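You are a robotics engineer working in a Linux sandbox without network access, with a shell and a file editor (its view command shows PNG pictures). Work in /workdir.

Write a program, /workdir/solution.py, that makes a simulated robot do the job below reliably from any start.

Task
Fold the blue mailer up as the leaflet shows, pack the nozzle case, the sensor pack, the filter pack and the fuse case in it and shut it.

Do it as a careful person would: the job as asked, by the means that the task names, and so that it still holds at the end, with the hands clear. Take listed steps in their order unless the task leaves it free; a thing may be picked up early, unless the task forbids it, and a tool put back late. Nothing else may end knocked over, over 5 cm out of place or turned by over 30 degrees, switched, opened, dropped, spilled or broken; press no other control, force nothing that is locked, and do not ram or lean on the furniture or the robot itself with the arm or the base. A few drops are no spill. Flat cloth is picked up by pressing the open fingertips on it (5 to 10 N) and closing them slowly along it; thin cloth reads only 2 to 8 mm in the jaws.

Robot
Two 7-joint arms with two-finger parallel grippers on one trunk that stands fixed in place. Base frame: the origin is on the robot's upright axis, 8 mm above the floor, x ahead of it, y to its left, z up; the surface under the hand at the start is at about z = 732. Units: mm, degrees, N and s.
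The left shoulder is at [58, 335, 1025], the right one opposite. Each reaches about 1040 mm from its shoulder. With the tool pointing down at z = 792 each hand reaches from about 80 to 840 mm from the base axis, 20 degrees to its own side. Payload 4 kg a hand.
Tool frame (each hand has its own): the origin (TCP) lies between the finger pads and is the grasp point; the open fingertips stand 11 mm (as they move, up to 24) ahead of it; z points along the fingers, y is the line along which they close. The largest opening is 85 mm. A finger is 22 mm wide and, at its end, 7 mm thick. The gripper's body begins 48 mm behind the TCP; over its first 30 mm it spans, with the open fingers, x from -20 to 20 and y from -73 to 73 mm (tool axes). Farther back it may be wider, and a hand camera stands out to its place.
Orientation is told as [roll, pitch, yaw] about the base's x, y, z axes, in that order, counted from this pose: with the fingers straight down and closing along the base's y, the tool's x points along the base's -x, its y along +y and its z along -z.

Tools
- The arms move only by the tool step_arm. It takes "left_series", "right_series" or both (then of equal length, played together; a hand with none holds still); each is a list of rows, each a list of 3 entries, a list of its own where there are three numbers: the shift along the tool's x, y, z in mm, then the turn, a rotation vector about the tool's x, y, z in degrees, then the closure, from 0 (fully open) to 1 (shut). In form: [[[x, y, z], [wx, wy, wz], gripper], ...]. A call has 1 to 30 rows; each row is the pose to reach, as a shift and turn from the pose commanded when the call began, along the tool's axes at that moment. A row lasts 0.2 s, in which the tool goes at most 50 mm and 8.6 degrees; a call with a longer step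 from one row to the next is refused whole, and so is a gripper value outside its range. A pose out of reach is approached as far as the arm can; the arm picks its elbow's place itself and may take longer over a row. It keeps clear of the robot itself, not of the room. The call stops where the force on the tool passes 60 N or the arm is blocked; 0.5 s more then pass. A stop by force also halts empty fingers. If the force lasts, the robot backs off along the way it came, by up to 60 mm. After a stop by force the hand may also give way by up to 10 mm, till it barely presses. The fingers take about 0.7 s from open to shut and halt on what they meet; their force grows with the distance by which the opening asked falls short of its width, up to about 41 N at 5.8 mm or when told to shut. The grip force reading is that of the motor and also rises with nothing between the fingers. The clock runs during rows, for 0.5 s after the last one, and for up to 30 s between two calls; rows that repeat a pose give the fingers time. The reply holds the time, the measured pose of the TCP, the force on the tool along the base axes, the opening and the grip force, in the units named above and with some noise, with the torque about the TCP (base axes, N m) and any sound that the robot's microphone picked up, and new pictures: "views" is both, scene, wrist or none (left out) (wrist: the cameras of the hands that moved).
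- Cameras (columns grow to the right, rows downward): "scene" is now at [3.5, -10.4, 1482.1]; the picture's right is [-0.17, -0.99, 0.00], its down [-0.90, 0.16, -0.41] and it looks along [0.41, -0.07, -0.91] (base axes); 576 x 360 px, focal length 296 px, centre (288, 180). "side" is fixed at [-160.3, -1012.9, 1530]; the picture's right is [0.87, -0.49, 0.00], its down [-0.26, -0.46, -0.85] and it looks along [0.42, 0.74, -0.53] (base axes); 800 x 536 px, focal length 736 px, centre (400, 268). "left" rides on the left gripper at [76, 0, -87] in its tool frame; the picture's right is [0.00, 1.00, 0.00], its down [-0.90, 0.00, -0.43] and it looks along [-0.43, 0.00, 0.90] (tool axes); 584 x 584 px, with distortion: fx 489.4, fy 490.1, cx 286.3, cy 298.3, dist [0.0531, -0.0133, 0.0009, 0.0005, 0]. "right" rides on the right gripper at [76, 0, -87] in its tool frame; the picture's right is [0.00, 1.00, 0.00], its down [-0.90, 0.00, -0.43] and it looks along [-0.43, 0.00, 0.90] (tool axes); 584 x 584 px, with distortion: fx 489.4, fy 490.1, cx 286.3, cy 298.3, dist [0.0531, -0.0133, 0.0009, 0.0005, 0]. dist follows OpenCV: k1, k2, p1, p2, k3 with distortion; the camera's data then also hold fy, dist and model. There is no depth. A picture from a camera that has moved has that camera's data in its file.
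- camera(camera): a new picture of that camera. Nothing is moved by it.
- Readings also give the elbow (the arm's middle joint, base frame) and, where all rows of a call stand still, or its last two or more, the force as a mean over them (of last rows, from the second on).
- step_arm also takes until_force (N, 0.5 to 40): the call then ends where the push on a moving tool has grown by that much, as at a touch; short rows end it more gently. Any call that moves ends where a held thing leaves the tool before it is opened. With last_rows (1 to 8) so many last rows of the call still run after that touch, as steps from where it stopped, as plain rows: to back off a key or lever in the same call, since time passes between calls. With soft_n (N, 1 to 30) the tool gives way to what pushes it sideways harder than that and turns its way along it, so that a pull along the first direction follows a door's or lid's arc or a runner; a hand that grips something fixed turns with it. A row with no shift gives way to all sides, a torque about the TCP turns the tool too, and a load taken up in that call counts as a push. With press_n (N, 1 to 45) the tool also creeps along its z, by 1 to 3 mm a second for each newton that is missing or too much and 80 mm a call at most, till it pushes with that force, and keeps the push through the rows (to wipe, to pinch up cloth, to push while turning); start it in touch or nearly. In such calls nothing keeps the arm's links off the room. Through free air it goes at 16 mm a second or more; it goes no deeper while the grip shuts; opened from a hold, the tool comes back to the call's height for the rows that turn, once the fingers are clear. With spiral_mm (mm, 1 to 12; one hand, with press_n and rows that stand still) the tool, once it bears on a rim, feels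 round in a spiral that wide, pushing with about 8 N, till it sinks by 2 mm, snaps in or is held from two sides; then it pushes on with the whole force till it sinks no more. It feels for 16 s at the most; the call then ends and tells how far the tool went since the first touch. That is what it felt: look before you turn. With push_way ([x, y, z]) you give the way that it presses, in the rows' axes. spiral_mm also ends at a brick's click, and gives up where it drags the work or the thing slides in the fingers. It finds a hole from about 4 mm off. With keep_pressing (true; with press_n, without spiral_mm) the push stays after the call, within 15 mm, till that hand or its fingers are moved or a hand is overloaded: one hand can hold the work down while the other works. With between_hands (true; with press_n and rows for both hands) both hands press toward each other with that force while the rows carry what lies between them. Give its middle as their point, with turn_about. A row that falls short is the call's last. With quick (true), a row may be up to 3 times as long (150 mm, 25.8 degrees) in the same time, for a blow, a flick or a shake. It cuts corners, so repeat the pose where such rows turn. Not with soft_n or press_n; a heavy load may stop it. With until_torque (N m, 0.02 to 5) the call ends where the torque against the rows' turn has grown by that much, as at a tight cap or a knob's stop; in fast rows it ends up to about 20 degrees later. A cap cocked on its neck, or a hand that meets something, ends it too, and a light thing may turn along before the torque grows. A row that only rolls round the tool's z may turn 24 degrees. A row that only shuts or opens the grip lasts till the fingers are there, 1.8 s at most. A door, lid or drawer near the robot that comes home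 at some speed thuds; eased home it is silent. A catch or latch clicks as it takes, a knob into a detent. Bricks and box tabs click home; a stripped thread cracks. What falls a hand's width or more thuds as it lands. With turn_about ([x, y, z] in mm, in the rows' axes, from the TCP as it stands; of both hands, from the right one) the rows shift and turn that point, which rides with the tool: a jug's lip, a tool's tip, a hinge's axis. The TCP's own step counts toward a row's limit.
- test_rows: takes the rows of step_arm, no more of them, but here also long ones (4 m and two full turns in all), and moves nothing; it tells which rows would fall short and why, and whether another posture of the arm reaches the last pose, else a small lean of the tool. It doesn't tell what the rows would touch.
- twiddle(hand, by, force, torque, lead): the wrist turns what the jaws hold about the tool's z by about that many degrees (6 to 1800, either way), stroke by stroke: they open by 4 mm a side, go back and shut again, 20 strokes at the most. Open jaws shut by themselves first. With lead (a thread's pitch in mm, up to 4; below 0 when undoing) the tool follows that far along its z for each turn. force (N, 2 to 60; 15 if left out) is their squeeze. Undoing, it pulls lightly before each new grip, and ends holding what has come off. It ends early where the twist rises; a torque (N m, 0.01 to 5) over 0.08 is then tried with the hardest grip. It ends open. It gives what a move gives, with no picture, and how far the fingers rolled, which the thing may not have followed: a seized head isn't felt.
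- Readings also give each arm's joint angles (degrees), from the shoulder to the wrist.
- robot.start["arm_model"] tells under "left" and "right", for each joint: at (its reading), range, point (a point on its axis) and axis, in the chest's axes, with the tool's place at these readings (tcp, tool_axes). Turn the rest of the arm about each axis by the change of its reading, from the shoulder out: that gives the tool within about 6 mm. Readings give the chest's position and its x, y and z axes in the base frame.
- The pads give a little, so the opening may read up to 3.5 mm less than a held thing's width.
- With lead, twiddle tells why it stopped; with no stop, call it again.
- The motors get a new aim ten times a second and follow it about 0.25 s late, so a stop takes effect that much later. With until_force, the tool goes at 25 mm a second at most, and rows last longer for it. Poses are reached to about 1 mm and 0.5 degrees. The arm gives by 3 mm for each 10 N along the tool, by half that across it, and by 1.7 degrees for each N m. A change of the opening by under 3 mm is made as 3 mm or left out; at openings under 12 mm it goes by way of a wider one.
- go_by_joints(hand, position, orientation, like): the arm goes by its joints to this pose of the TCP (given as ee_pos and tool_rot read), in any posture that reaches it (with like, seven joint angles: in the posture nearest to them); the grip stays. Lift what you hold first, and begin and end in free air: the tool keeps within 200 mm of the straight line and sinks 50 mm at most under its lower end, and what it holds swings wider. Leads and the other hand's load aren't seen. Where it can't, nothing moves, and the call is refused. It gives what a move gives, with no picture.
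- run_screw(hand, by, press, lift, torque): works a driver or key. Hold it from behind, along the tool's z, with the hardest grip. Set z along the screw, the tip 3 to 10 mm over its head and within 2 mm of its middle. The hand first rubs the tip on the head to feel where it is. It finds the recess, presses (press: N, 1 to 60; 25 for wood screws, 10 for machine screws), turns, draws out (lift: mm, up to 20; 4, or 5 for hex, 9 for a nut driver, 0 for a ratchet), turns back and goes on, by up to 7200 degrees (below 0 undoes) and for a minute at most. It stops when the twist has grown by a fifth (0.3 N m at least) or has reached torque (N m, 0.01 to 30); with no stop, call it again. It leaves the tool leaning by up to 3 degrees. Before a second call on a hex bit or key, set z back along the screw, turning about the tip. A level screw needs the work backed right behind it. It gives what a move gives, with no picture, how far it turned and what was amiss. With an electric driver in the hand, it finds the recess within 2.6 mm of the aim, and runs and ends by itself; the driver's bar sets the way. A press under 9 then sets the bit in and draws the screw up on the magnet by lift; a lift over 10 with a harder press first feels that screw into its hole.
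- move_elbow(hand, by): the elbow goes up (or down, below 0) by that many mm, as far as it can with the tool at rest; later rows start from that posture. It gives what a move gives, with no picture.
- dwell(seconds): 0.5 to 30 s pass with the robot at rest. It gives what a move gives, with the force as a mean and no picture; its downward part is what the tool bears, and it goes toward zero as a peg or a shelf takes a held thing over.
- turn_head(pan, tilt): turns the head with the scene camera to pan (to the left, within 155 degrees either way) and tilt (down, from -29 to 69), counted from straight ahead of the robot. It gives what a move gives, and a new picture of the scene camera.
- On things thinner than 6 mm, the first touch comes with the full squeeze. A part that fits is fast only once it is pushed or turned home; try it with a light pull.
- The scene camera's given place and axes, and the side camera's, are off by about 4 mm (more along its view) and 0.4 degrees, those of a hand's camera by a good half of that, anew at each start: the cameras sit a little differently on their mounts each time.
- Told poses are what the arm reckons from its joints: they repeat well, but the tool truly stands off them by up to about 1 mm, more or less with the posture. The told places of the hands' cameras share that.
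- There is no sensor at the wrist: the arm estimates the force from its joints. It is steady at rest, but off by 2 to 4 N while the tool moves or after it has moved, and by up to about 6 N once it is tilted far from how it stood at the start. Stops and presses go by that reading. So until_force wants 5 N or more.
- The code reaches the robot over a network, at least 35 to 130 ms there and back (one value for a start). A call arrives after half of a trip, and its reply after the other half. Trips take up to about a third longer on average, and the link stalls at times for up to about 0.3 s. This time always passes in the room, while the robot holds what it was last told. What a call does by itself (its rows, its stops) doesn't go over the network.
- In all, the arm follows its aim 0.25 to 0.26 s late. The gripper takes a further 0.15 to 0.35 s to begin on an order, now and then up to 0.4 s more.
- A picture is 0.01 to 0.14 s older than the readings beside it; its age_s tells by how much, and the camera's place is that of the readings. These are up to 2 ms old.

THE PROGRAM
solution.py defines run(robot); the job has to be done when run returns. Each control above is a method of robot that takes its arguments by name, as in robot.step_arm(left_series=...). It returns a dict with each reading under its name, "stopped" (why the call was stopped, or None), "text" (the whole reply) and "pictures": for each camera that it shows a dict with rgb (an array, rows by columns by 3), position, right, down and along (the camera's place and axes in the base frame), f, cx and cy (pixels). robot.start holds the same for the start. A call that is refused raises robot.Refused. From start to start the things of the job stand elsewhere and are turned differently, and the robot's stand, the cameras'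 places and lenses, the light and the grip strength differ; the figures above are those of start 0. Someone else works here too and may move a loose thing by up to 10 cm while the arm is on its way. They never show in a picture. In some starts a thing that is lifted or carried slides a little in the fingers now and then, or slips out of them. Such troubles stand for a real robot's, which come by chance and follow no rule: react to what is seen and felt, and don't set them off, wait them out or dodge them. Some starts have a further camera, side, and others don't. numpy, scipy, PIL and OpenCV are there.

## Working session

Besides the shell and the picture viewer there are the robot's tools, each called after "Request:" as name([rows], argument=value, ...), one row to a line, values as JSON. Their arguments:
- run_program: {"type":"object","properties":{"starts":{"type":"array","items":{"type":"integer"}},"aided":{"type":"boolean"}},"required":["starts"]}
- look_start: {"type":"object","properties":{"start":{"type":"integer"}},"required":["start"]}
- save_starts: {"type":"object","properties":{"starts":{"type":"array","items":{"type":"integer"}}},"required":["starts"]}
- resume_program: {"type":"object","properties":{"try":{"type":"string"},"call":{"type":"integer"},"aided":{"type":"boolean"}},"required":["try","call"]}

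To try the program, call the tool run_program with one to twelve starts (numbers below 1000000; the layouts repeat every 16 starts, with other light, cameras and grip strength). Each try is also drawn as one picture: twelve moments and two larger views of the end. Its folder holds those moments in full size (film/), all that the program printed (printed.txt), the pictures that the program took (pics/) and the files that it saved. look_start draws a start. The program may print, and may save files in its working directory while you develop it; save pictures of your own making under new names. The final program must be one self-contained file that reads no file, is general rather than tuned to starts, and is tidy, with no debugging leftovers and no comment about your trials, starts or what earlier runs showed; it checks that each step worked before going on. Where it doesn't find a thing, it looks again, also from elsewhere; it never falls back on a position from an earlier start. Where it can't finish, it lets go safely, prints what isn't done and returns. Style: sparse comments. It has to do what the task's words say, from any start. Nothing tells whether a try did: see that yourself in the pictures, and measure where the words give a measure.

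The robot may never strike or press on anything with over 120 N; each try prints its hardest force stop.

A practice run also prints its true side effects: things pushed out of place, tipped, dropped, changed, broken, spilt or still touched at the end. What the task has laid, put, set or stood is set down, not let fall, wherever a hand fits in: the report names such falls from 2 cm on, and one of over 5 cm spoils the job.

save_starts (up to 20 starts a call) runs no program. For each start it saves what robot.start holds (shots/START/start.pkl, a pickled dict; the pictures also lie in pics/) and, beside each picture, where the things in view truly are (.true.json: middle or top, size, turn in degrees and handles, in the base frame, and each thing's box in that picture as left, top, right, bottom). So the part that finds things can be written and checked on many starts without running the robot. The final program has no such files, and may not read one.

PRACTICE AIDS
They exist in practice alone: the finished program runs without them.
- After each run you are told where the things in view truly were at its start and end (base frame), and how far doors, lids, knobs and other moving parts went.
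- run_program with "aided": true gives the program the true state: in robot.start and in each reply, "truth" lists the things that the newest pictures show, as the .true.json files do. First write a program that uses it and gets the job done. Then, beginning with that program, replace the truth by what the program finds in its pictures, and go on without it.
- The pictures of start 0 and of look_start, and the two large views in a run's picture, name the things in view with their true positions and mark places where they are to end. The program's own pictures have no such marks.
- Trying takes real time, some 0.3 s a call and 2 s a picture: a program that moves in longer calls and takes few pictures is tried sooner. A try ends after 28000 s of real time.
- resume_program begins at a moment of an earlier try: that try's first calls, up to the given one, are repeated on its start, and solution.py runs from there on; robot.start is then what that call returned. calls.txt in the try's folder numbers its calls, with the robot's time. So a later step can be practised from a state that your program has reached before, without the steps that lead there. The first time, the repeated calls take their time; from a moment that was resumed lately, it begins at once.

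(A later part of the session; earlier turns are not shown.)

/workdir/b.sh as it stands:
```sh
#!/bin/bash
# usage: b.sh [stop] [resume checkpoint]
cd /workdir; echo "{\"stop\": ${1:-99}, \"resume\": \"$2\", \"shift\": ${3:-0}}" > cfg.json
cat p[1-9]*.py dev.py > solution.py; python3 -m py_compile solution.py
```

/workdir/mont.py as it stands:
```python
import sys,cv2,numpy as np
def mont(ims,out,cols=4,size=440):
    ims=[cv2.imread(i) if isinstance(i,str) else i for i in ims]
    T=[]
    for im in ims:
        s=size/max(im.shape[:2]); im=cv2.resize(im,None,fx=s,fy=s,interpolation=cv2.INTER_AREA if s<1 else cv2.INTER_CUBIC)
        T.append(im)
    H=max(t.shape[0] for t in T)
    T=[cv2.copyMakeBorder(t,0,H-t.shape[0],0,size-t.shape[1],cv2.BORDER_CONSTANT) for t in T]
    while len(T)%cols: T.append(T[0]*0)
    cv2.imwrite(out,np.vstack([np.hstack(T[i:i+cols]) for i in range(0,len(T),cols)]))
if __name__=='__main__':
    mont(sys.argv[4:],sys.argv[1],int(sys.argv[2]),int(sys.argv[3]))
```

View /workdir/v/a1.png

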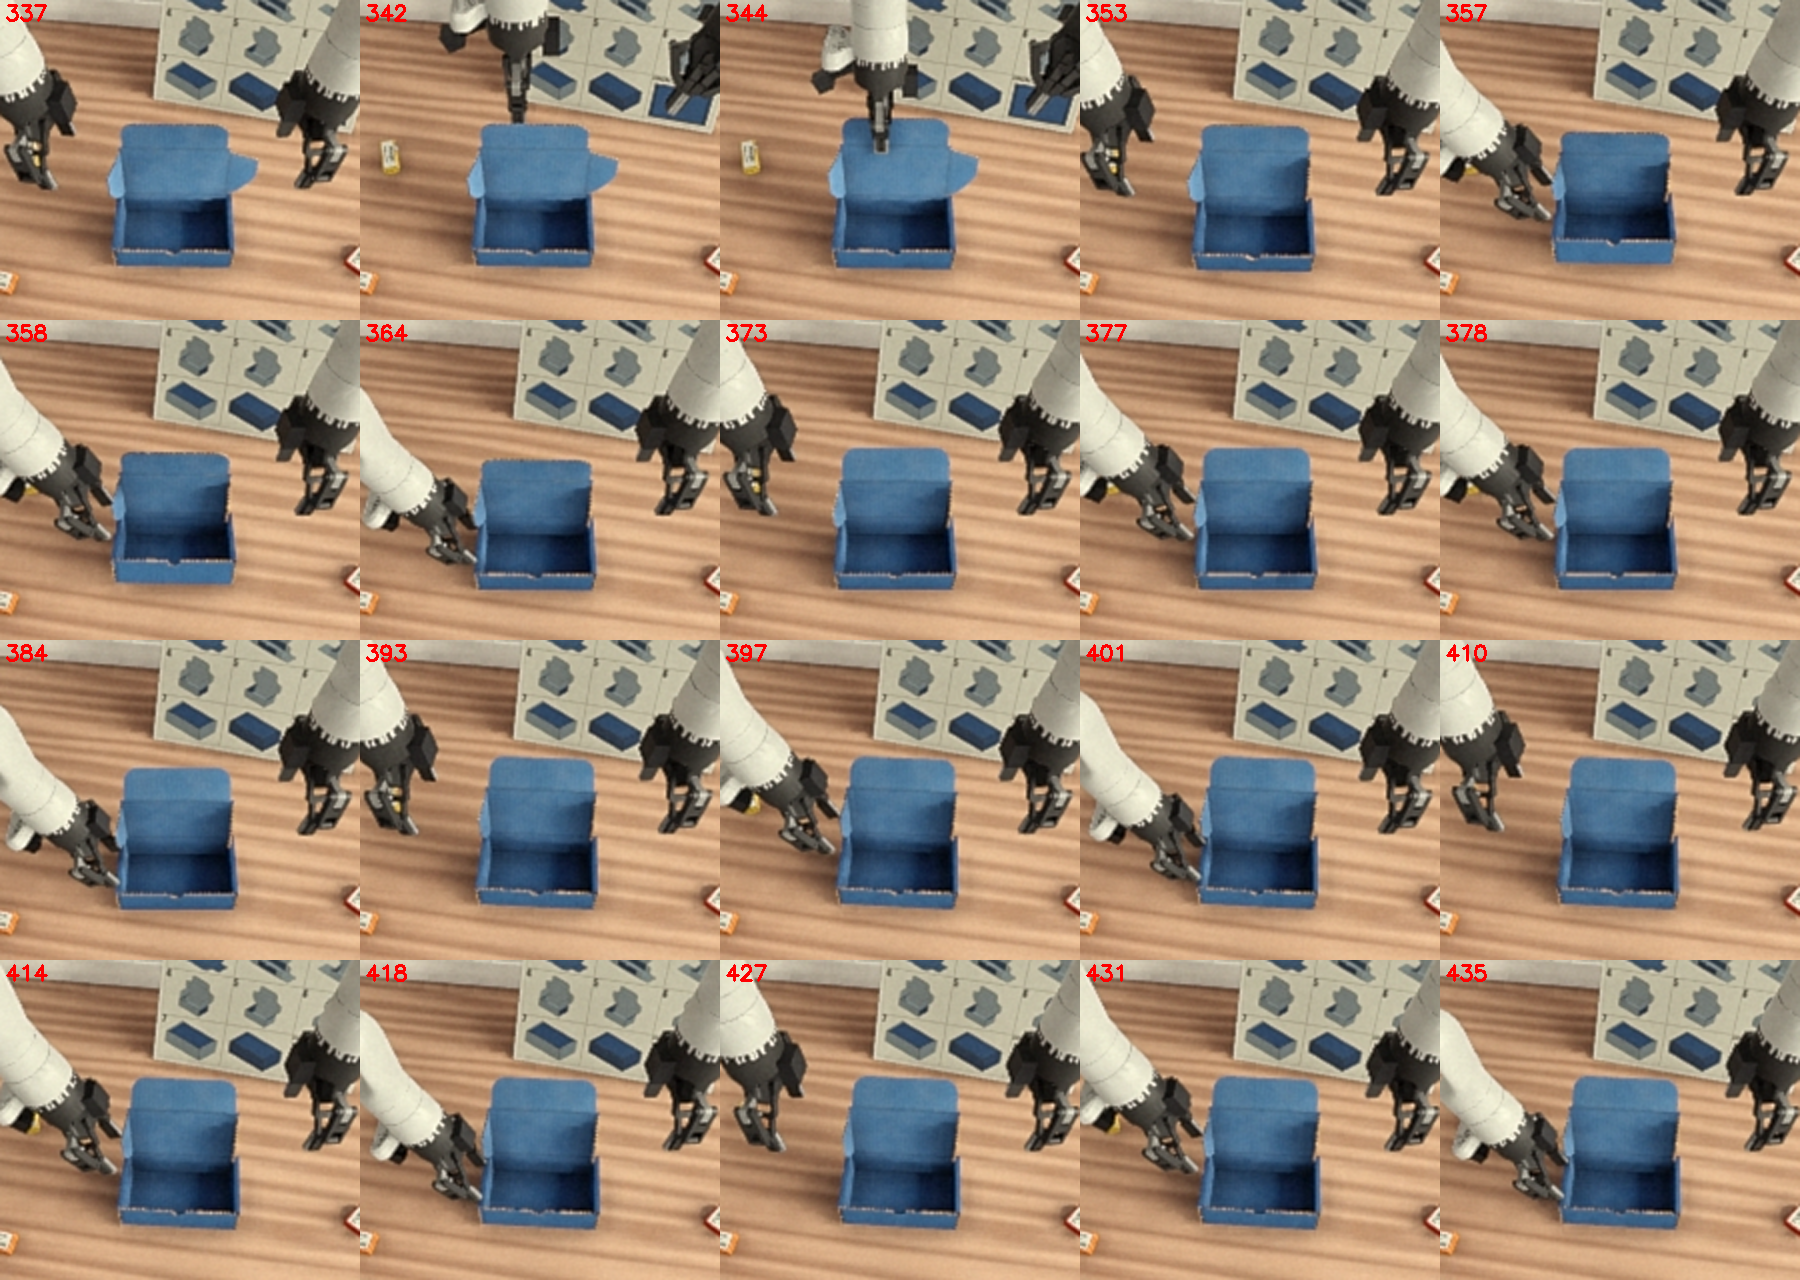

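```bash
cd /workdir/runs/114_start167/pics && python3 ../../../mont.py /workdir/v/a1.png 3 560 353_scene.png 354_left.png 355_right.png 358_scene.png 359_left.png 360_right.png 364_scene.png 365_left.png 366_right.png
```

```text
(no output)
```

View /workdir/v/a1.png

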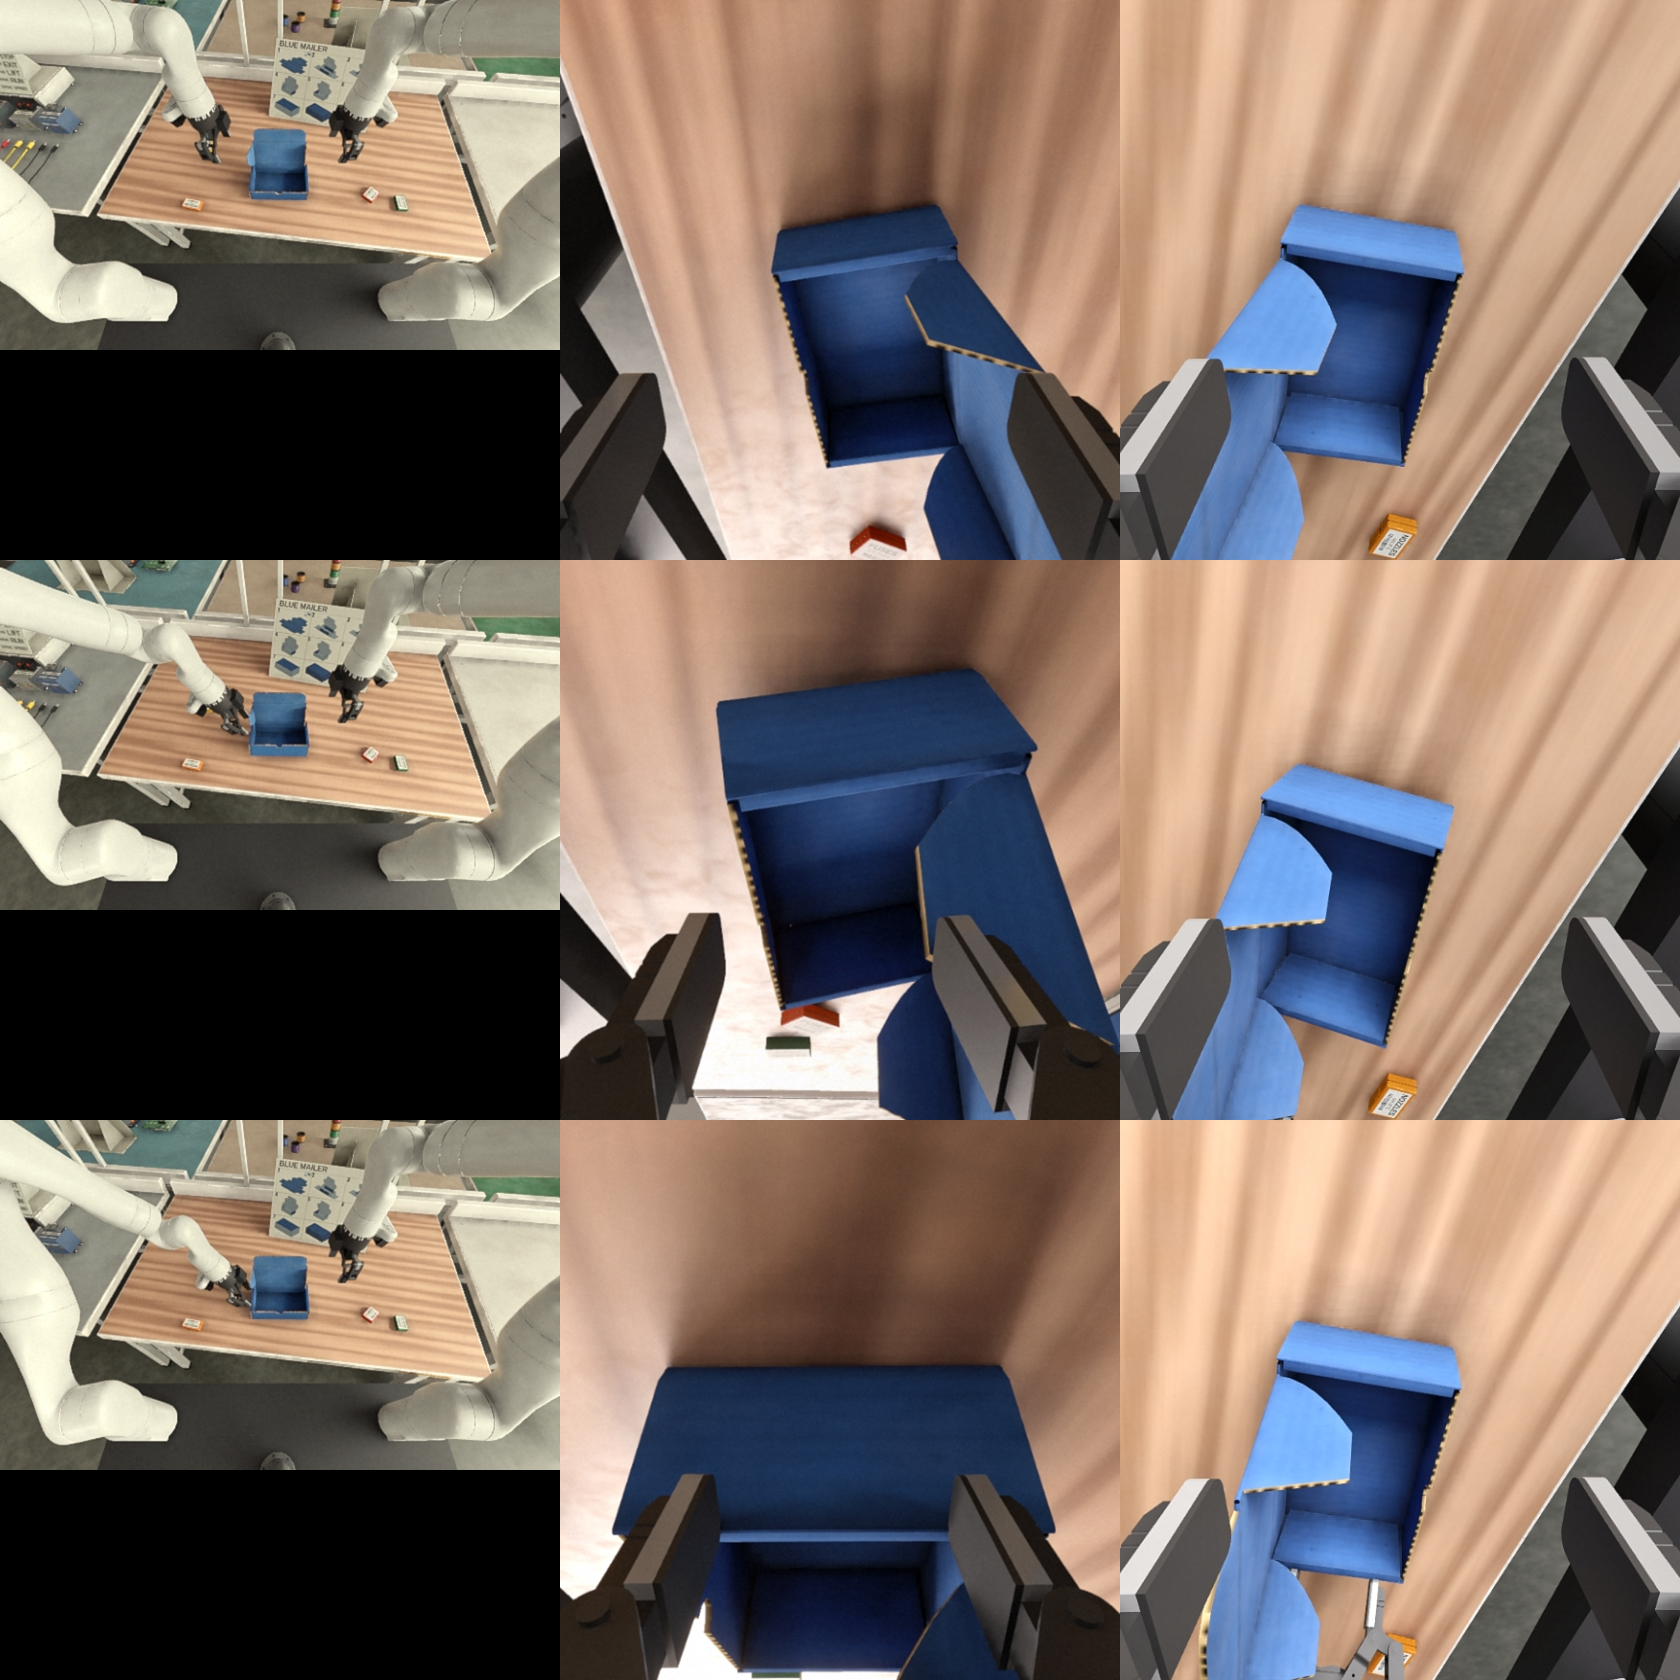

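```bash
cd /workdir && cat p1_arms.py p2_model.py dev.py
```

```text
"""Folds the blue mailer, packs the four spares in it and shuts it."""
import itertools
import re
from contextlib import suppress
from functools import partial

import cv2
import numpy as np
from scipy import ndimage, optimize
from scipy.spatial import cKDTree
from scipy.spatial.transform import Rotation

HANDS = ('left', 'right')
OTHER = {'left': 'right', 'right': 'left'}
SIDE = {'left': -1, 'right': 1}
X, Y, Z = np.eye(3)
DOWN = np.diag([-1., 1., -1.])
LOWEST_BEARING = {'left': -215, 'right': -145}
SHOULDER = np.array([58., 335.])


class Setback(Exception):
    """A step did not go as planned."""


def vec(*a):
    return np.array(a, float)


def cosd(a):
    return np.cos(np.radians(a))


def sind(a):
    return np.sin(np.radians(a))


def wrapped(a, period=360):
    return (a + period / 2) % period - period / 2


def turn(axis, degrees=1):
    return cv2.Rodrigues(np.radians(degrees) * np.asarray(axis, float))[0]


def grip_axes(camera_bearing, lean_x=0, lean_y=0):
    """Fingers down, the camera at the given bearing, then the wrist leant towards +x and +y."""
    return turn(X, -lean_y) @ turn(Y, lean_x) @ turn(Z, camera_bearing - 180) @ DOWN


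def stretch(hand, points):
    return np.linalg.norm(np.asarray(points)[..., :2] - SHOULDER * (1, -SIDE[hand]), axis=-1)


def tip_ahead(width):
    return np.sqrt(57.5 ** 2 - (width / 2 - 5.7) ** 2) - 33.2


class Pose:
    """A hand: the point between its fingertips, its axes and its opening."""

    def __init__(self, tip, R, w):
        self.tip, self.R, self.w = np.array(tip, float), R, float(w)

    @property
    def tcp(self):
        return self.tip - tip_ahead(self.w) * self.R[:, 2]

    def moved(self, shift):
        return Pose(self.tip + shift, self.R, self.w)

    def raised(self, dz):
        return self.moved(Z * dz)

    def opened(self, w):
        return Pose(self.tip, self.R, w)

    def turned(self, point, axis, degrees):
        T = turn(axis, degrees)
        return Pose(point + T @ (self.tip - point), T @ self.R, self.w)

    def angles(self, hand):
        """The lean as a level rotation vector, and the camera's bearing within the wrist's range."""
        z = self.R[:, 2]
        lean = np.cross(-Z, z)
        lean *= np.degrees(np.arccos(np.clip(-z[2], -1, 1))) / max(np.linalg.norm(lean), 1e-9)
        x = turn(-lean) @ self.R[:, 0]
        low = LOWEST_BEARING[hand]
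        return vec(lean[0], lean[1], (np.degrees(np.arctan2(x[1], x[0])) - low) % 360 + low)

    def towards(self, other, t, hand):
        a = self.angles(hand) * (1 - t) + other.angles(hand) * t
        return Pose(self.tip + (other.tip - self.tip) * t, turn([a[0], a[1], 0]) @ grip_axes(a[2]),
                    self.w + (other.w - self.w) * t)


class Frame:
    def __init__(self, origin, yaw):
        self.origin, self.yaw, self.R = np.array(origin, float), yaw, turn(Z, yaw)

    def at(self, *point):
        return self.origin + self.R @ vec(*point)

    def local(self, point):
        return self.R.T @ (point - self.origin)

    def put(self, pose):
        return Pose(self.at(*pose.tip), self.R @ pose.R, pose.w)

    def get(self, pose):
        return Pose(self.local(pose.tip), self.R.T @ pose.R, pose.w)

    def towards(self, other, t):
        return Frame(self.origin + (other.origin - self.origin) * t, self.yaw + wrapped(other.yaw - self.yaw) * t)


class Arms:
    """Moves the hands through poses and keeps track of what they were last told."""

    def __init__(self, robot):
        self.robot, self.last, self.clicks, self.carrier = robot, robot.start, 0, None
        self.aim = {hand: self.measured(hand) for hand in HANDS}

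    def measured(self, hand, w=None):
        R = Rotation.from_euler('xyz', self.last[hand + '_tool_rot'], degrees=True).as_matrix() @ DOWN
        w = np.clip(self.last[hand + '_grip_width'], 0, 85) if w is None else w
        return Pose(np.array(self.last[hand + '_ee_pos']) + tip_ahead(w) * R[:, 2], R, w)

    def load(self, hand):
        return self.last[hand + '_wrist_force'][2]

    def wait(self, seconds):
        self.last = self.robot.dwell(seconds=seconds)

    def settle(self, hand):
        """In free air a hand stands where it was told to, which tells its aim after a stop."""
        there = self.measured(hand, self.aim[hand].w)
        if np.linalg.norm(there.tip - self.aim[hand].tip) > 2.5 or np.abs(there.R - self.aim[hand].R).max() > 0.02:
            self.aim[hand] = there

    def row(self, hand, pose):
        aim = self.aim[hand]
        return [(aim.R.T @ (pose.tcp - aim.tcp)).tolist(),
                Rotation.from_matrix(aim.R.T @ pose.R).as_rotvec(degrees=True).tolist(),
                float(np.clip(1 - pose.w / 85, 0, 1))]

    def play(self, paths):
        for i in range(0, len(next(iter(paths.values()))), 30):
            part = {hand: path[i:i + 30] for hand, path in paths.items()}
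            self.last = self.robot.step_arm(**{hand + '_series': [self.row(hand, pose) for pose in path]
                                               for hand, path in part.items()})
            self.clicks += self.last['text'].count('click')
            self.aim.update({hand: path[-1] for hand, path in part.items()})
            stopped = self.last['stopped']
            if stopped or 'short by' in self.last['text']:
                self.aim.update({hand: self.measured(hand, self.aim[hand].w) for hand in (HANDS if stopped else part)})
                # Card that the fingers only pressed on also counts as a held thing.
                let_go = re.search(r'row (\d+).*left the tool', self.last['text'])
                if let_go and not self.carrier:
                    return self.go({hand: path[i + int(let_go[1]):] or path[-1:] for hand, path in paths.items()})
                miss = max(np.linalg.norm(self.aim[hand].tip - path[-1].tip) for hand, path in part.items())
                if stopped or miss > 8:
                    raise Setback(stopped or 'a pose is out of reach')

    def go(self, ways, speed=200):
        """Takes one or both hands through lists of poses, in step with each other."""
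        ways = {hand: [self.aim[hand]] + way for hand, way in ways.items()}
        paths = {hand: [] for hand in ways}
        for k in range(1, max(map(len, ways.values()))):
            legs = {hand: (way[min(k, len(way)) - 1], way[min(k, len(way) - 1)]) for hand, way in ways.items()}
            rows = int(np.ceil(max(max(np.linalg.norm(b.tip - a.tip) / min(36, speed * 0.2),
                                       np.linalg.norm(b.tcp - a.tcp) / 42,
                                       np.linalg.norm(b.angles(hand) - a.angles(hand)) / 7.5, 1)
                                   for hand, (a, b) in legs.items()) - 1e-6))
            for hand, (a, b) in legs.items():
                paths[hand] += [a.towards(b, (i + 1) / rows, hand) for i in range(rows)]
        self.play(paths)


# The mailer's frame: origin under the middle of its base, x along its length, y towards the lid.
CARD = 2.8
PACKS = {'nozzle case': (62, 36, 16), 'sensor pack': (72, 28, 17), 'filter pack': (56, 36, 16),
         'fuse case': (54, 42, 16)}
PACK_HUES = {'nozzle case': (22, 8), 'sensor pack': (49, 8), 'filter pack': (140, 25), 'fuse case': (0, 10)}
LABEL_MARGIN = 6.5
BOX_MIDDLE = (-4, 4)
# Where each pack is set down in the box, and whether it is gripped by its ends.
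SPOTS = {'nozzle case': ((41, 4), False), 'sensor pack': ((-42, 4), False), 'filter pack': ((-4, 26), True),
         'fuse case': ((-4, -17), True)}


def both_halves(points):
    return points + [(-x, y) for x, y in points]


def blank_panels():
    """Each panel's parent, a point on its crease, the way it runs from there and its flat outline."""
    panels = {
        'base': (None, (0, 0), Y, both_halves([(98, -56.5), (98, 56.5)])),
        'front': ('base', (0, -56.5), -Y, both_halves([(95, -113.5), (95, -56.5)])),
        'back': ('base', (0, 56.5), Y, both_halves([(95, 56.5), (95, 113.5)])),
        'lid': ('back', (0, 113.5), Y, both_halves([(87, 113.5), (87, 222.8)])),
        'flap': ('lid', (0, 222.8), Y, both_halves([(83, 222.8), (83, 257), (77, 268), (66, 274)])),
    }
    for hand, side in SIDE.items():
        for part, parent, outline in (
                ('outer', 'base', [(98, -58.5), (155.6, -58.5), (155.6, 58.5), (98, 58.5)]),
                ('top', hand + ' outer', [(155.6, -54.5), (162.2, -54.5), (162.2, 54.5), (155.6, 54.5)]),
                ('inner', hand + ' top', [(162.2, -54.5), (217.8, -51), (217.8, 51), (162.2, 54.5)]),
                ('front ear', 'front', [(95, -112.5), (123, -110.5), (148, -95), (148, -59), (95, -59)]),
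                ('back ear', 'back', [(95, 112.5), (123, 110.5), (148, 95), (148, 59), (95, 59)]),
                ('wing', 'lid', [(87, 116), (94, 116.5), (103, 121), (113, 129.5), (123, 142.5), (135.2, 163.5),
                                 (135.2, 200), (87, 217.5)])):
            panels[f'{hand} {part}'] = (parent, (outline[0][0] * side, 0), X * side,
                                        [(x * side, y) for x, y in outline])
    return panels


PANELS = blank_panels()
EARS = [name for name in PANELS if 'ear' in name]
CORNERS = {name: np.array([(x, y, z) for x, y in panel[3] for z in (0, CARD)]) for name, panel in PANELS.items()}


def mailer_frame(state):
    return Frame([state['x'], state['y'], state['z']], state['yaw'])


def over_base(state, place, margin=0):
    return (np.abs(mailer_frame(state).local(place.origin)[:2]) < vec(98, 56.5) + margin).all()


def panel_corners(state):
    """The corners of every panel in the base frame, for the mailer's place and crease angles."""
    frame = mailer_frame(state)
    placed = {None: (frame.R, frame.origin)}
    for name, (parent, crease, out, _) in PANELS.items():
        R, origin = placed[parent]
        pivot, bent = vec(*crease, CARD / 2), R @ turn((out[1], -out[0], 0), state[name])
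        placed[name] = bent, origin + (R - bent) @ pivot
    return [CORNERS[name] @ placed[name][0].T + placed[name][1] for name in PANELS]


class Pack(Frame):
    """A pack as it lies: the middle of its underside, its yaw, and its length, width and height."""

    def __init__(self, origin, yaw, size):
        super().__init__(origin, yaw)
        self.size = vec(*size)

    def corners(self):
        return np.vstack([rectangle(self, *self.size[:2], z) for z in (0, self.size[2])])


def rectangle(place, length, width, z=0):
    return np.array([place.at(i * length / 2, j * width / 2, z) for i, j in ((1, 1), (1, -1), (-1, -1), (-1, 1))])


def edge_points(solids):
    """Points along the edges and diagonals of solids that are given by their corners."""
    ends = np.array([pair for corners in solids for pair in itertools.combinations(corners, 2)]).reshape(-1, 2, 3)
    return np.linspace(ends[:, 0], ends[:, 1], 30).reshape(-1, 3)


def finger_blocks(w):
    """One finger as blocks, by their low and high corners: across the pad, outwards, and back from the tip."""
    pad = w / 2
    return [((-11, pad, 0), (11, pad + 7, 38)), ((-7, pad, 6), (7, pad + 12.5, 44)),
            ((-14, pad, 44), (14, pad + 31, 60))]


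def finger_corners(pose):
    return [pose.tip + np.array(list(itertools.product(*zip(*block)))) * (1, sign, -1) @ pose.R.T
            for block in finger_blocks(pose.w) for sign in (1, -1)]


def clearance(pose, solids):
    """How far a gripper stays from some solids."""
    points = (edge_points(solids) - pose.tip) @ pose.R * (1, 1, -1)
    points[:, 1] = np.abs(points[:, 1])
    blocks = finger_blocks(pose.w) + [((-19, 0, 60), (19, 60 + 0.15 * pose.w, 105)), ((-58, 0, 95), (90, 40, 330))]
    return min(np.linalg.norm(points - np.clip(points, low, high), axis=1).min(initial=99) for low, high in blocks)


class Crease:
    """A hinge through point; its panel runs along out when flat and folds towards up."""

    def __init__(self, point, out, up=Z):
        self.point, self.out, self.up = np.array(point, float), out, up

    def along(self, angle):
        return cosd(angle) * self.out + sind(angle) * self.up

    def behind(self, angle):
        return self.along(angle - 90)

    def face(self, angle, radius):
        return self.point + radius * self.along(angle) + 1.3 * self.behind(angle)

    def finger(self, corner, slope):
        """Shut fingers that rise at slope from their leading corner, with the camera behind them."""
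        x, z = self.behind(slope), -self.along(slope)
        return Pose(corner + 11 * x, np.array([x, np.cross(z, x), z]).T, 0)


# ---- dev
import pickle, os, json, sys, time
CFG=json.load(open('/workdir/cfg.json'))
NAMES={'front wall':'front','back wall':'back','lid':'lid','tuck flap':'flap'}
for _h in HANDS: NAMES.update({_h+' outer wall':_h+' outer',_h+' wall top':_h+' top',_h+' inner wall':_h+' inner',_h+' front ear':_h+' front ear',_h+' back ear':_h+' back ear',_h+' lid wing':_h+' wing'})
def short(n): return ''.join(w[0].upper() if w in HANDS else w[0] for w in n.split()) if ' ' in n else n
class Spy:
    def __init__(s,robot,n): s.r,s.n,s.start,s.Refused,s.T,s.fresh=robot,n,robot.start,robot.Refused,{},{}; s.eat(robot.start)
    def eat(s,o):
        s.fresh={t['name'].replace('blue mailer ',''):t for t in o.get('truth') or []}
        for n in ('blue mailer',*PACKS):
            if n in s.fresh and n in s.T and np.linalg.norm(vec(*s.fresh[n]['centre'])-s.T[n]['centre'])>12: log('    ~~',s.n,n,I(s.T[n]['centre']),'->',I(s.fresh[n]['centre']),'tilt',s.fresh[n]['tilt'])
        s.T.update(s.fresh)
    def __getattr__(s,k):
        def f(**kw):
            o=getattr(s.r,k)(**kw); s.n+=1; s.eat(o)
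            if k!='camera':
                for l in o['text'].split('\n'):
                    if not (l.startswith(('left_','right_','clock','chest','head pan','camera','picture')) or 'joints allow' in l or 'stops so far' in l or 'hardest press' in l or not l.strip()): log('    >>',s.n,l[:230])
            return o
        return f
LOG=open('log.txt','w')
def log(*a): print(*a,file=LOG,flush=True)
def I(v,d=0): return ','.join('%.*f'%(d,x) for x in v)
class Dev(Job):
    def angs(s): return ' '.join('%s=%.0f'%(short(NAMES[n]),v['now']) for n,v in sorted(s.robot.fresh.items()) if 'now' in v and abs(v['now'])>.6)
    def caller(s):
        f=sys._getframe(2); o=[]
        while f and f.f_code.co_name not in('attempt','run','<lambda>'):
            if f.f_code.co_name not in('move','go'): o.append("%s:%d"%(f.f_code.co_name,f.f_lineno-f.f_code.co_firstlineno))
            f=f.f_back
        return o[0]
    def note(s,hands,tag):
        o='%d t%.0f %s'%(s.robot.n,s.last['clock'],tag); F=s.frame
        for h in hands: m=s.measured(h); o+=' |%s %s w%.1f F%s'%(h[0],I(F.local(m.tip),1),m.w,I(F.R.T@s.last[h+'_wrist_force']))
        m=s.robot.fresh.get('blue mailer')
        if m: o+=' M%s y%.0f%s'%(I(F.local(vec(*m['centre']))[:2]),wrapped(m['yaw']-F.yaw),' TILT%d'%m['tilt'] if m['tilt'] else '')
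        log(o,s.angs())
        for h in hands:
            if np.hypot(*s.last[h+'_elbow'][:2])<230: log('    >> ELBOW',s.robot.n,h,I(s.last[h+'_elbow']))
    def go(s,ways,speed=200):
        try: super().go(ways,speed)
        finally: s.note(ways,s.caller())
    def wait(s,t): super().wait(t); s.note(HANDS,'wait'); log('  joints',*[I(s.last[h+'_joint angles'])+' e'+I(s.last[h+'_elbow']) for h in HANDS])
    def go_home(s,h): j=I(s.last[h+'_joint angles']); super().go_home(h); log('  HOME',h,j,'->',I(s.last[h+'_joint angles']))
    def stand_by(s): super().stand_by(); log('  joints',*[I(s.last[h+'_joint angles']) for h in HANDS])
    def look(s,*a,**k):
        before=dict(s.state); t0=time.process_time()
        try: return super().look(*a,**k)
        finally:
            T=s.robot.T; m=T.get('blue mailer'); F=s.frame
            log('  LOOK',s.robot.n,I(F.origin,1),'%.1f'%F.yaw,'err %s %.1f'%(I(F.local(vec(*m['centre']))-Z*1.4,1),wrapped(m['yaw']-F.yaw)) if m else '','mis',I([misfit(v,s.state) for v in s.views.values()],3),
                ' '.join('%s=%.0f/%.0f'%(short(k),s.state[k],T.get(n,{}).get('now',np.nan)) for n,k in NAMES.items() if abs(s.state[k])>1 or abs(T.get(n,{}).get('now',0))>1),'%.1fs'%(time.process_time()-t0))
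            os.makedirs('looks',exist_ok=True); pickle.dump((before,s.state,s.casts,T),open('looks/%03d.pkl'%s.robot.n,'wb'))
    def packs_in(s,view,wanted=()):
        r=super().packs_in(view,wanted); T=s.robot.T
        if wanted or len(r)<4-len(s.packed): log('  SEE',s.robot.n,view.camera[0],*['%s %s e%s'%(n[:3],I(p.origin[:2]),I(p.origin[:2]-T[n]['centre'][:2]) if n in T else '') for n,p in r.items()],*['MISSED '+n for n in wanted if n not in r])
        return r
    def slide(s,hand,name):
        r=super().slide(hand,name); m=s.measured(hand); t=s.robot.T.get(name)
        log('  SLIDE %.1f'%r,*([I((vec(*t['centre'])-m.tip)@m.R,1),'tilt',t['tilt']] if t else [])); return r
def run(robot):
    global print
    import builtins
    def print(*a,**k):
        builtins.print(*a,**k)
        if not k: log('!!',*a)
    saved=pickle.load(open('/workdir/'+CFG['resume'],'rb')) if robot.start['clock']>1 else None
    job=Dev(Spy(robot,saved['n'] if saved else 0))
    def enc(v):
        if isinstance(v,Pack): return ('Pack',v.origin,v.yaw,v.size)
        if isinstance(v,Frame): return ('Frame',v.origin,v.yaw)
        if isinstance(v,Pose): return ('Pose',v.tip,v.R,v.w)
        return {k:enc(x) for k,x in v.items()} if isinstance(v,dict) else v
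    def dec(v):
        if isinstance(v,tuple) and v and isinstance(v[0],str) and v[0] in('Frame','Pose','Pack'): return globals()[v[0]](*v[1:])
        return {k:dec(x) for k,x in v.items()} if isinstance(v,dict) else v
    if saved: job.__dict__.update(dec(saved['job'])); job.robot.T={**saved['T'],**job.robot.T}
    def save(i): log('== SAVED %d call %d'%(i,job.robot.n)); pickle.dump(dict(i=i,n=job.robot.n,T=job.robot.T,job=enc({k:v for k,v in job.__dict__.items() if k not in('robot','last','views') and not callable(v)})),open('cp%d.pkl'%i,'wb'))
    if os.path.exists('/workdir/exp.py'): exec(open('/workdir/exp.py').read(),{**globals(),'job':job,'s':job,'save':save}); return
    done=[]
    for i,(what,step,check) in enumerate(job.steps()):
        if saved and i<saved['i']+CFG.get('shift',0): continue
        if i>0:
            Arms.wait(job,.5); log('== CHECKPOINT %d call %d: %s'%(i,job.robot.n,what))
            pickle.dump(dict(i=i,n=job.robot.n,T=job.robot.T,job=enc({k:v for k,v in job.__dict__.items() if k not in('robot','last','views')})),open('cp%d.pkl'%i,'wb'))
        if i>=CFG.get('stop',99): break
        n=[0]
        def counted(): n[0]+=1; return step()
        ok=job.attempt(counted,check); done.append('%d:%d@%d'%(i,n[0],job.robot.n+1))
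        if not ok: print('FAILED',what); break
    else:
        Arms.wait(job,.5); pickle.dump(dict(i=i+1,n=job.robot.n,T=job.robot.T,job=enc({k:v for k,v in job.__dict__.items() if k not in('robot','last','views')})),open('cp%d.pkl'%(i+1),'wb'))
    print('tries',*done)
```

```bash
cd /workdir && grep -n "^def \|^class " p3_vision.py; sed -n '/^def refined/,/^def best_place/p' p3_vision.py | head -130; sed -n '/^def fitted/,/^def [a-eg-z]/p' p3_vision.py | head -40; grep -n "self.hold(\|hold_box" p*.py
```

```text
3:class Plan:
29:def filled(size, shapes):
36:def sampled(image, pixels):
41:def blueness(rgb):
46:def colour_cast(camera, rgb):
53:class View:
142:def edge_gaps(views, pairs, state):
151:def refined(views, state, loose):
168:def support(views, state):
177:def best_angles(views, state, choices):
183:def fitted(views, state, searches):
195:def ear_angle(views, state, ear):
209:def best_place(view, state, yaws):
222:def misfit(view, state):
232:def table_map(view, state):
244:def outlines_above(image, levels, least_area):
252:def level_rectangle(view, state, outline, z):
259:def hue_error(hue, name):
263:def labelled_packs(view, state, floor):
287:def coloured_outlines(view, name):
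296:def box_fit(view, state, outline, guess):
311:def coloured_packs(view, state, floor, name):
325:def find_packs(view, state, possible, wanted):
340:def fallen_pack(view, state, name, others):
def refined(views, state, loose):
    """Fits the model's silhouette to the card's edges. loose tells how far each free figure may be off."""
    names, spread = list(loose), np.array(list(loose.values()), float)
    first = np.array([state.get(name, 0.) for name in names], float)
    values = first.copy()
    for reach in (16, 16, 10, 10, 6, 4, 3, 3):
        state = {**state, **dict(zip(names, values))}
        pairs = [view.pair_edges(state, reach if view.camera in HANDS else max(reach / 3, 2.5)) for view in views]
        gaps = edge_gaps(views, pairs, state)
        slopes = np.array([(edge_gaps(views, pairs, {**state, name: state[name] + 0.05}) - gaps) / 0.05
                           for name in names])
        weighted = slopes * 0.03 / (1 + (4 * gaps / reach) ** 2)
        values -= np.linalg.solve(weighted @ slopes.T + np.diag(spread ** -2),
                                  weighted @ gaps + (values - first) / spread ** 2)
    return {**state, **dict(zip(names, values))}


def support(views, state):
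    corners, total = panel_corners(state), 0
    for view in views:
        votes = view.vote[::2, ::2]
        inside = filled(votes.shape, [outline / 2 for outline in view.outlines(state, corners)])
        total += votes[inside].sum() * (1 if view.camera in HANDS else 8)
    return total


def best_angles(views, state, choices):
    """Tries every mix of the given crease angles; those believed so far stay unless others fit plainly better."""
    trials = [{**state, **dict(zip(choices, mix))} for mix in itertools.product(*choices.values())]
    return max(state, *trials, key=lambda trial: support(views, trial) + 40 * (trial is state))


def fitted(views, state, searches):
    creases = [name for name in ('front', 'back', 'lid', 'flap') if state[name]] + list(itertools.chain(*searches))
    for _ in range(3):
        before = state
        for choices in searches:
            state = best_angles(views, state, choices)
        state = refined(views, state, {**dict.fromkeys(creases, 8), 'x': 15, 'y': 15, 'yaw': 8})
        if max(abs(state[name] - before[name]) for name in ('x', 'y', 'yaw')) < 3:
            break
    return state


def ear_angle(views, state, ear):
    """An ear's angle and how plainly it shows: over the blue base only its brown cut edge is seen."""
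    wall = PANELS[ear][0]

    def plainness(angles):
        corners = panel_corners({**state, ear: angles[0], wall: angles[1]})[list(PANELS).index(ear)]
        rim = (corners[::2] + corners[1::2]) / 2
        return sum(sampled(view.cuts, view.project(np.linspace(rim[:3], rim[1:4], 12), state)).mean() for view in views)

    best = max(itertools.product(range(0, 131, 4), [state[wall]]), key=plainness)
    best = max(itertools.product(best[0] + np.arange(-8, 9), best[1] + np.arange(-6, 7, 1.5)), key=plainness)
    return best[0], plainness(best)


def best_place(view, state, yaws):
def fitted(views, state, searches):
    creases = [name for name in ('front', 'back', 'lid', 'flap') if state[name]] + list(itertools.chain(*searches))
    for _ in range(3):
        before = state
        for choices in searches:
            state = best_angles(views, state, choices)
        state = refined(views, state, {**dict.fromkeys(creases, 8), 'x': 15, 'y': 15, 'yaw': 8})
        if max(abs(state[name] - before[name]) for name in ('x', 'y', 'yaw')) < 3:
            break
    return state


def ear_angle(views, state, ear):
p4_job.py:501:        self.hold(OTHER[hand], Pose([x, 25, 7.5], grip_axes(90, 0, 25), 85))
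p4_job.py:528:        self.hold(OTHER[hand], Pose([0, -9, 7], grip_axes(-90, 0, -22), 85))
p5_sides.py:41:        self.hold(OTHER[hand], Pose([-25 * side, -5, 7.5], grip_axes(90 + 90 * side, -25 * side), 0))
p6_lid.py:65:    def hold_box(self, hand):
p6_lid.py:68:        self.hold(hand, Pose(vec(99.5 * side, -5, 60) + 4 * R[:, 0], R, 60), 35)
p6_lid.py:76:        self.hold_box('left')
p6_lid.py:114:                self.hold_box(OTHER[hand])
p6_lid.py:118:        self.hold_box('left')
p7_packing.py:27:        self.hold_box(other)
```

```bash
cd /workdir && cat p7_packing.py; sed -n 1,80p p5_sides.py; cat l5.sh; rm -f exp.py; ./b.sh 10
```

```text
class Packing(Lid):
    """Fills the box, and takes out again what has fallen into it."""

    def footprint(self, name):
        return np.array([self.frame.local(corner)[:2] for corner in self.packs[name].corners()])

    def look_inside(self, hand, name):
        """Looks into the box, and tells whether this pack lies in it."""
        self.travel(hand, self.frame.put(OVERLOOK))
        self.move(hand, [OVERLOOK] * 2)
        self.look()
        seen = self.packs_in(self.views[hand], self.packed | {name})
        self.packs.update(seen)
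        if name not in self.packed | seen.keys():
            fallen = fallen_pack(self.views[hand], self.state, name, [self.packs[other] for other in self.packed])
            if not fallen:
                return False
            self.packs[name] = fallen
        return over_base(self.state, self.packs[name])

    def rake(self, hand, start, end):
        """Draws a pack along inside the held box, under fingertips that follow it down as it settles."""
        start, other = np.clip(start, (-75, -33), (75, 25)), OTHER[hand]
        touch = Pose([*start, 54], grip_axes(-90, 0, -8), 0)
        self.hold_box(other)
        self.move(hand, [touch.raised(30)] * 4 + [touch])
        way = [self.frame.put(touch.moved(vec(*(end - start), 0) * max(t, 0))) for t in np.linspace(-1, 1, 30)]
        self.last = self.robot.step_arm(**{hand + '_series': [self.row(hand, pose) for pose in way]}, press_n=7,
                                        push_way=(-way[0].R[2]).tolist())
        self.aim[hand] = self.measured(hand, 0)
        self.move(hand, [self.at(hand).raised(70)], 100)
        self.settle(hand)
        self.release_box(other)
        self.travel(other, self.station(other))

    def shove(self, hand, name, way):
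        """Pushes a pack off the one that it leans on, if the fingers fit behind it."""
        corners = self.footprint(name)
        behind = way * (min(way * corners[:, 0]) - 12)
        start, end = (Pose([x, corners[:, 1].mean(), 24], grip_axes(-90, -0.29 * x), 0)
                      for x in (behind, behind + 30 * way))
        if clearance(self.frame.put(start), self.obstacles(but=name)) > 1:
            self.move(hand, [start.raised(60)] * 4)
            self.move(hand, [start, end, end.raised(60)], 60)

    def fish_out(self, name):
        """Works a fallen pack onto the free part of the floor, grips it above its neighbours and sets it aside."""
        hand, free = self.hand_for(name), np.clip(SPOTS[name][0], (-30, -20), (0, -5))
        for i in range(5):
            if not self.look_inside(hand, name):
                return
            middle, width = self.footprint(name).mean(0), np.ptp(self.footprint(name)[:, 0])
            if i == 4 or (np.abs(middle - free) < (6, 12)).all():
                break
            if i == 1:
                self.shove(hand, name, np.sign(free - middle)[0])
            else:
                self.rake(hand, middle, free)
        jaws = Pose([*middle, 13.5], OVERLOOK.R, min(width + 8, 85))
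        self.move(hand, [jaws.raised(65)] * 3)
        self.move(hand, [jaws], 40)
        if self.frame.get(self.measured(hand)).tip[2] > jaws.tip[2] + 3:
            raise Setback(f'there is no room for the fingers round the {name}')
        for w in np.arange(jaws.w - 6, 8, -3.2):
            self.move(hand, [jaws.opened(w)] * 2)
            if self.holds(hand):
                self.carrier = hand
                return self.set_aside(name, self.aim[hand])
        raise Setback(f'the fingers have missed the {name} in the box')

    def pick(self, name):
        if len(self.locked) == 2 and over_base(self.state, self.packs[name], 40):
            self.fish_out(name)
        return super().pick(name)

    def spread_packs(self, hand):
        """Parts the two end packs with the backs of the fingers, to leave room for those in the middle."""
        middle = Pose([*BOX_MIDDLE, 9], OVERLOOK.R, 0)
        self.travel(hand, self.frame.put(OVERLOOK))
        self.approach(hand, middle.raised(70))
        self.move(hand, [middle.raised(70)] * 3 + [middle])
        self.move(hand, [middle.opened(w) for w in (20, 30, 38, 46, 52, 58, 58, 58, 58, 45, 45)]
                  + [middle.opened(45).raised(70)])

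    def slide(self, hand, name):
        """How far a held pack sits off the middle of the pads, as its label tells."""
        jaws = self.measured(hand)
        seen = labelled_packs(self.views[hand], self.state, jaws.tip[2] - GRIP_HEIGHT - 1)
        return min([(doubt, (pack.origin - jaws.tip) @ jaws.R[:, 0]) for doubt, found, pack in seen
                    if found == name and np.linalg.norm(pack.origin - jaws.tip) < 22], default=(0, 0))[1]

    def pick_squarely(self, name):
        """Grips a pack as it is to go into the box, setting it down elsewhere first if it lies awkwardly."""
        for _ in range(3):
            hand, grip = self.pick(name)
            if -grip.R[2, 2] > cosd(2) and abs(grip.w - self.packs[name].size[1 - SPOTS[name][1]]) < 5:
                return hand, grip
            self.set_aside(name, grip)
        raise Setback(f'the {name} cannot be gripped squarely')

    def lower_in(self, name, hand, width):
        """Carries the held pack over the side wall and down to its spot."""
        x, y = SPOTS[name][0]

        def through(*points):
            return [self.frame.put(Pose(point, OVERLOOK.R, width)) for point in points]

        self.look_again()
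        short = min(y, CLEAR_OF_LID)
        self.carry(name, self.way_out(hand) + self.lane(hand, x) + through((x, short, HIGH_LANE)), 200)
        self.look_again()
        slide, z = self.slide(hand, name), CARD + GRIP_HEIGHT + 0.3
        self.carry(name, through((x, short + slide, HIGH_LANE), (x, short + slide, HIGH_LANE - 40),
                                 (x, y + slide, z + 22), (x, y + slide, z + 8)), 100)
        self.carry(name, through((x, y + slide, z)), 25)
        if self.frame.get(self.measured(hand)).tip[2] > z + 12:
            raise Setback(f'something lies under the {name}')

    def put_in(self, name):
        (x, y), lengthwise = SPOTS[name]
        hand, grip = self.pick_squarely(name)
        try:
            self.lower_in(name, hand, grip.w)
            self.packed.add(name)
        except Setback:
            if self.carrier:
                self.set_aside(name, grip)
            # A pack that has slipped out just above its spot lies where it should.
            if np.linalg.norm(self.at(hand).tip - (x, y, 0)) > 40:
                raise
        self.carrier, free = None, self.at(hand).opened(grip.w + 8)
        above = free.moved(vec(0, min(CLEAR_OF_LID - y, 0), HIGH_LANE - free.tip[2]))
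        self.move(hand, [free] * 4 + [free.raised(max(31 - free.tip[2], 0)), above], 100)
        yaw = self.state['yaw'] + 90 * (not lengthwise)
        self.packs[name] = Pack(self.frame.at(x, y, CARD / 2), yaw, self.packs[name].size)
        if self.packed | {name} == {other for other in SPOTS if not SPOTS[other][1]}:
            self.spread_packs(hand)
        if self.look_inside(hand, name):
            self.packed.add(name)
        self.move(hand, [Pose([160 * SIDE[hand], -40, 200], OVERLOOK.R, 85)])

    def lies_well(self, name):
        """Whether a pack is in the box and leaves room for the other packs, the wings and the flap."""
        corners, spot = self.footprint(name), vec(*SPOTS[name][0])
        inwards = (spot - corners.mean(0)) @ np.sign(spot - BOX_MIDDLE)
        leaves_room = inwards < 8 or self.packed == PACKS.keys()
        return leaves_room and (corners > (-85, -48)).all() and (corners < (85, 58)).all()

    def missing(self, last):
        names = list(PACKS)
        return [name for name in names[:names.index(last) + 1] if name not in self.packed]

    def pack(self, name):
        if missing := self.missing(name):
            self.put_in(missing[0])

    def is_packed(self, name):
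        self.inspect()
        self.packed = set(filter(self.lies_well, self.packed))
        return not self.missing(name)


def across_side(side, pad, lean, w, forward=10):
    """Jaws astride a side wall; pad is the inner fingertip's distance from the middle and its height."""
    R = turn(Y, side * lean) @ grip_axes(90, 0, -forward)
    tip = vec(side * pad[0], 0, pad[1] + 11 * sind(forward))
    return Pose(tip + vec(side * cosd(lean), 0, -sind(lean)) * w / 2, R, w)


def rolling(side, angle, radius, outer_pad, lean=0, rise=0):
    """The inner finger on a side's inner wall, which points along angle (270 is straight down)."""
    hinge = vec(np.interp(angle, [165, 270], [96, 91.4]), np.interp(angle, [165, 270], [60, 59]) + rise)
    pad = hinge + radius * vec(cosd(angle), sind(angle)) + 1.3 * vec(sind(angle), -cosd(angle))
    return across_side(side, pad, lean, (outer_pad - pad[0]) / cosd(lean))


class Sides(Walls):
    """Turns the ears in and rolls the side walls over them."""

    def fold_ear(self, hand, wall):
        side, back = SIDE[hand], wall == 'back'
        end = 1 if back else -1
        crease = Crease([95 * side, end * (56.5 + 16 * cosd(self.state[wall])), 14], X * side, -Y * end)

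        def push(angle):
            R = grip_axes(90 - 90 * side, side * back * np.interp(angle, [60, 120], [45, 0]),
                          np.interp(angle, [20, 80, 140, 165], [0, -15, -15, -22] if back else [0, 0, 0, 8]))
            return Pose(crease.point + 40 * crease.along(angle) + 13.8 * crease.behind(angle), R, 0)

        first = min(self.state[f'{hand} {wall} ear'], 45) - 25
        beside = push(first).moved(45 * side * X)
        self.move(hand, [beside.raised(100), beside, push(first)])
        self.move(hand, [push(a) for a in range(-75, 166, 15) if a > first], 150)
        self.wait(3)
        self.move(hand, [push(a) for a in range(150, 69, -15)]
                  + [push(60).moved(20 * side * X), push(60).moved(vec(50 * side, 0, 100))], 150)
        self.state[f'{hand} {wall} ear'] = 92

    def fold_ears(self, hand):
        side = SIDE[hand]
        self.hold(OTHER[hand], Pose([-25 * side, -5, 7.5], grip_axes(90 + 90 * side, -25 * side), 0))
        for wall in ('back', 'front'):
            self.fold_ear(hand, wall)
        self.move(OTHER[hand], [self.at(OTHER[hand]).raised(100)])

    def ears_are_in(self, hand):
        ears = [ear for ear in EARS if hand in ear]
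        self.inspect(*({ear: range(-54, 61, 6)} for ear in ears))
        for ear in ears:
            angle, plainness = ear_angle([self.views[camera] for camera in HANDS], self.state, ear)
            self.state[ear] = angle if plainness > 0.45 else min(self.state[ear], 60)
        return min(self.state[ear] for ear in ears) > 85

    def hold_ears(self, hand):
        """Pinches both ears of one end and draws them down, just so far that the long walls stand upright."""
        down = Pose([95 * SIDE[hand], 0, CARD], grip_axes(-90), 0)
        pinch = down.raised(max(0.9 * (88.5 - (self.state['front'] + self.state['back']) / 2), 1))
        self.approach(hand, pinch.opened(40).raised(100))
        self.move(hand, [pinch.opened(40).raised(12), pinch.opened(20).raised(4)]
                  + [pinch.opened(12)] * 2 + [pinch] * 4)
        self.move(hand, [down.raised(-14)], 30)
        self.state.update(front=88, back=88)
        self.look_again()
        if not self.holds(hand):
            raise Setback('the fingers have missed the ears')

    def hold_side(self, hand):
        down = Pose([95 * SIDE[hand], 0, CARD], grip_axes(-90), 0)
        self.approach(hand, down.opened(30).raised(100))
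        self.move(hand, [down.opened(30).raised(12), down.opened(20).raised(3)] + [down.raised(1)] * 4)
        self.move(hand, [down.raised(-12)], 30)
        self.look_again()

    def lift_side(self, hand):
        """Lifts the side's far end, which also breaks in its top crease, then pushes it up and over."""
        side = SIDE[hand]
        foot, top = Crease([98 * side, 0, 1.3], X * side), Crease([96 * side, 0, 59], X * side)

        def end(x, z, slope=90):
            return foot.finger(vec(x * side, 0, z), slope)
#!/bin/bash
# usage: l5.sh run from count
grep -v "joints\|LOOK\|stand_by\|withdraw" runs/$1*/log.txt | sed -E 's/ [A-Za-z]+=-?[0-9]+//g' | cut -c1-120 | tail -n +${2:-1} | head -${3:-50}
```

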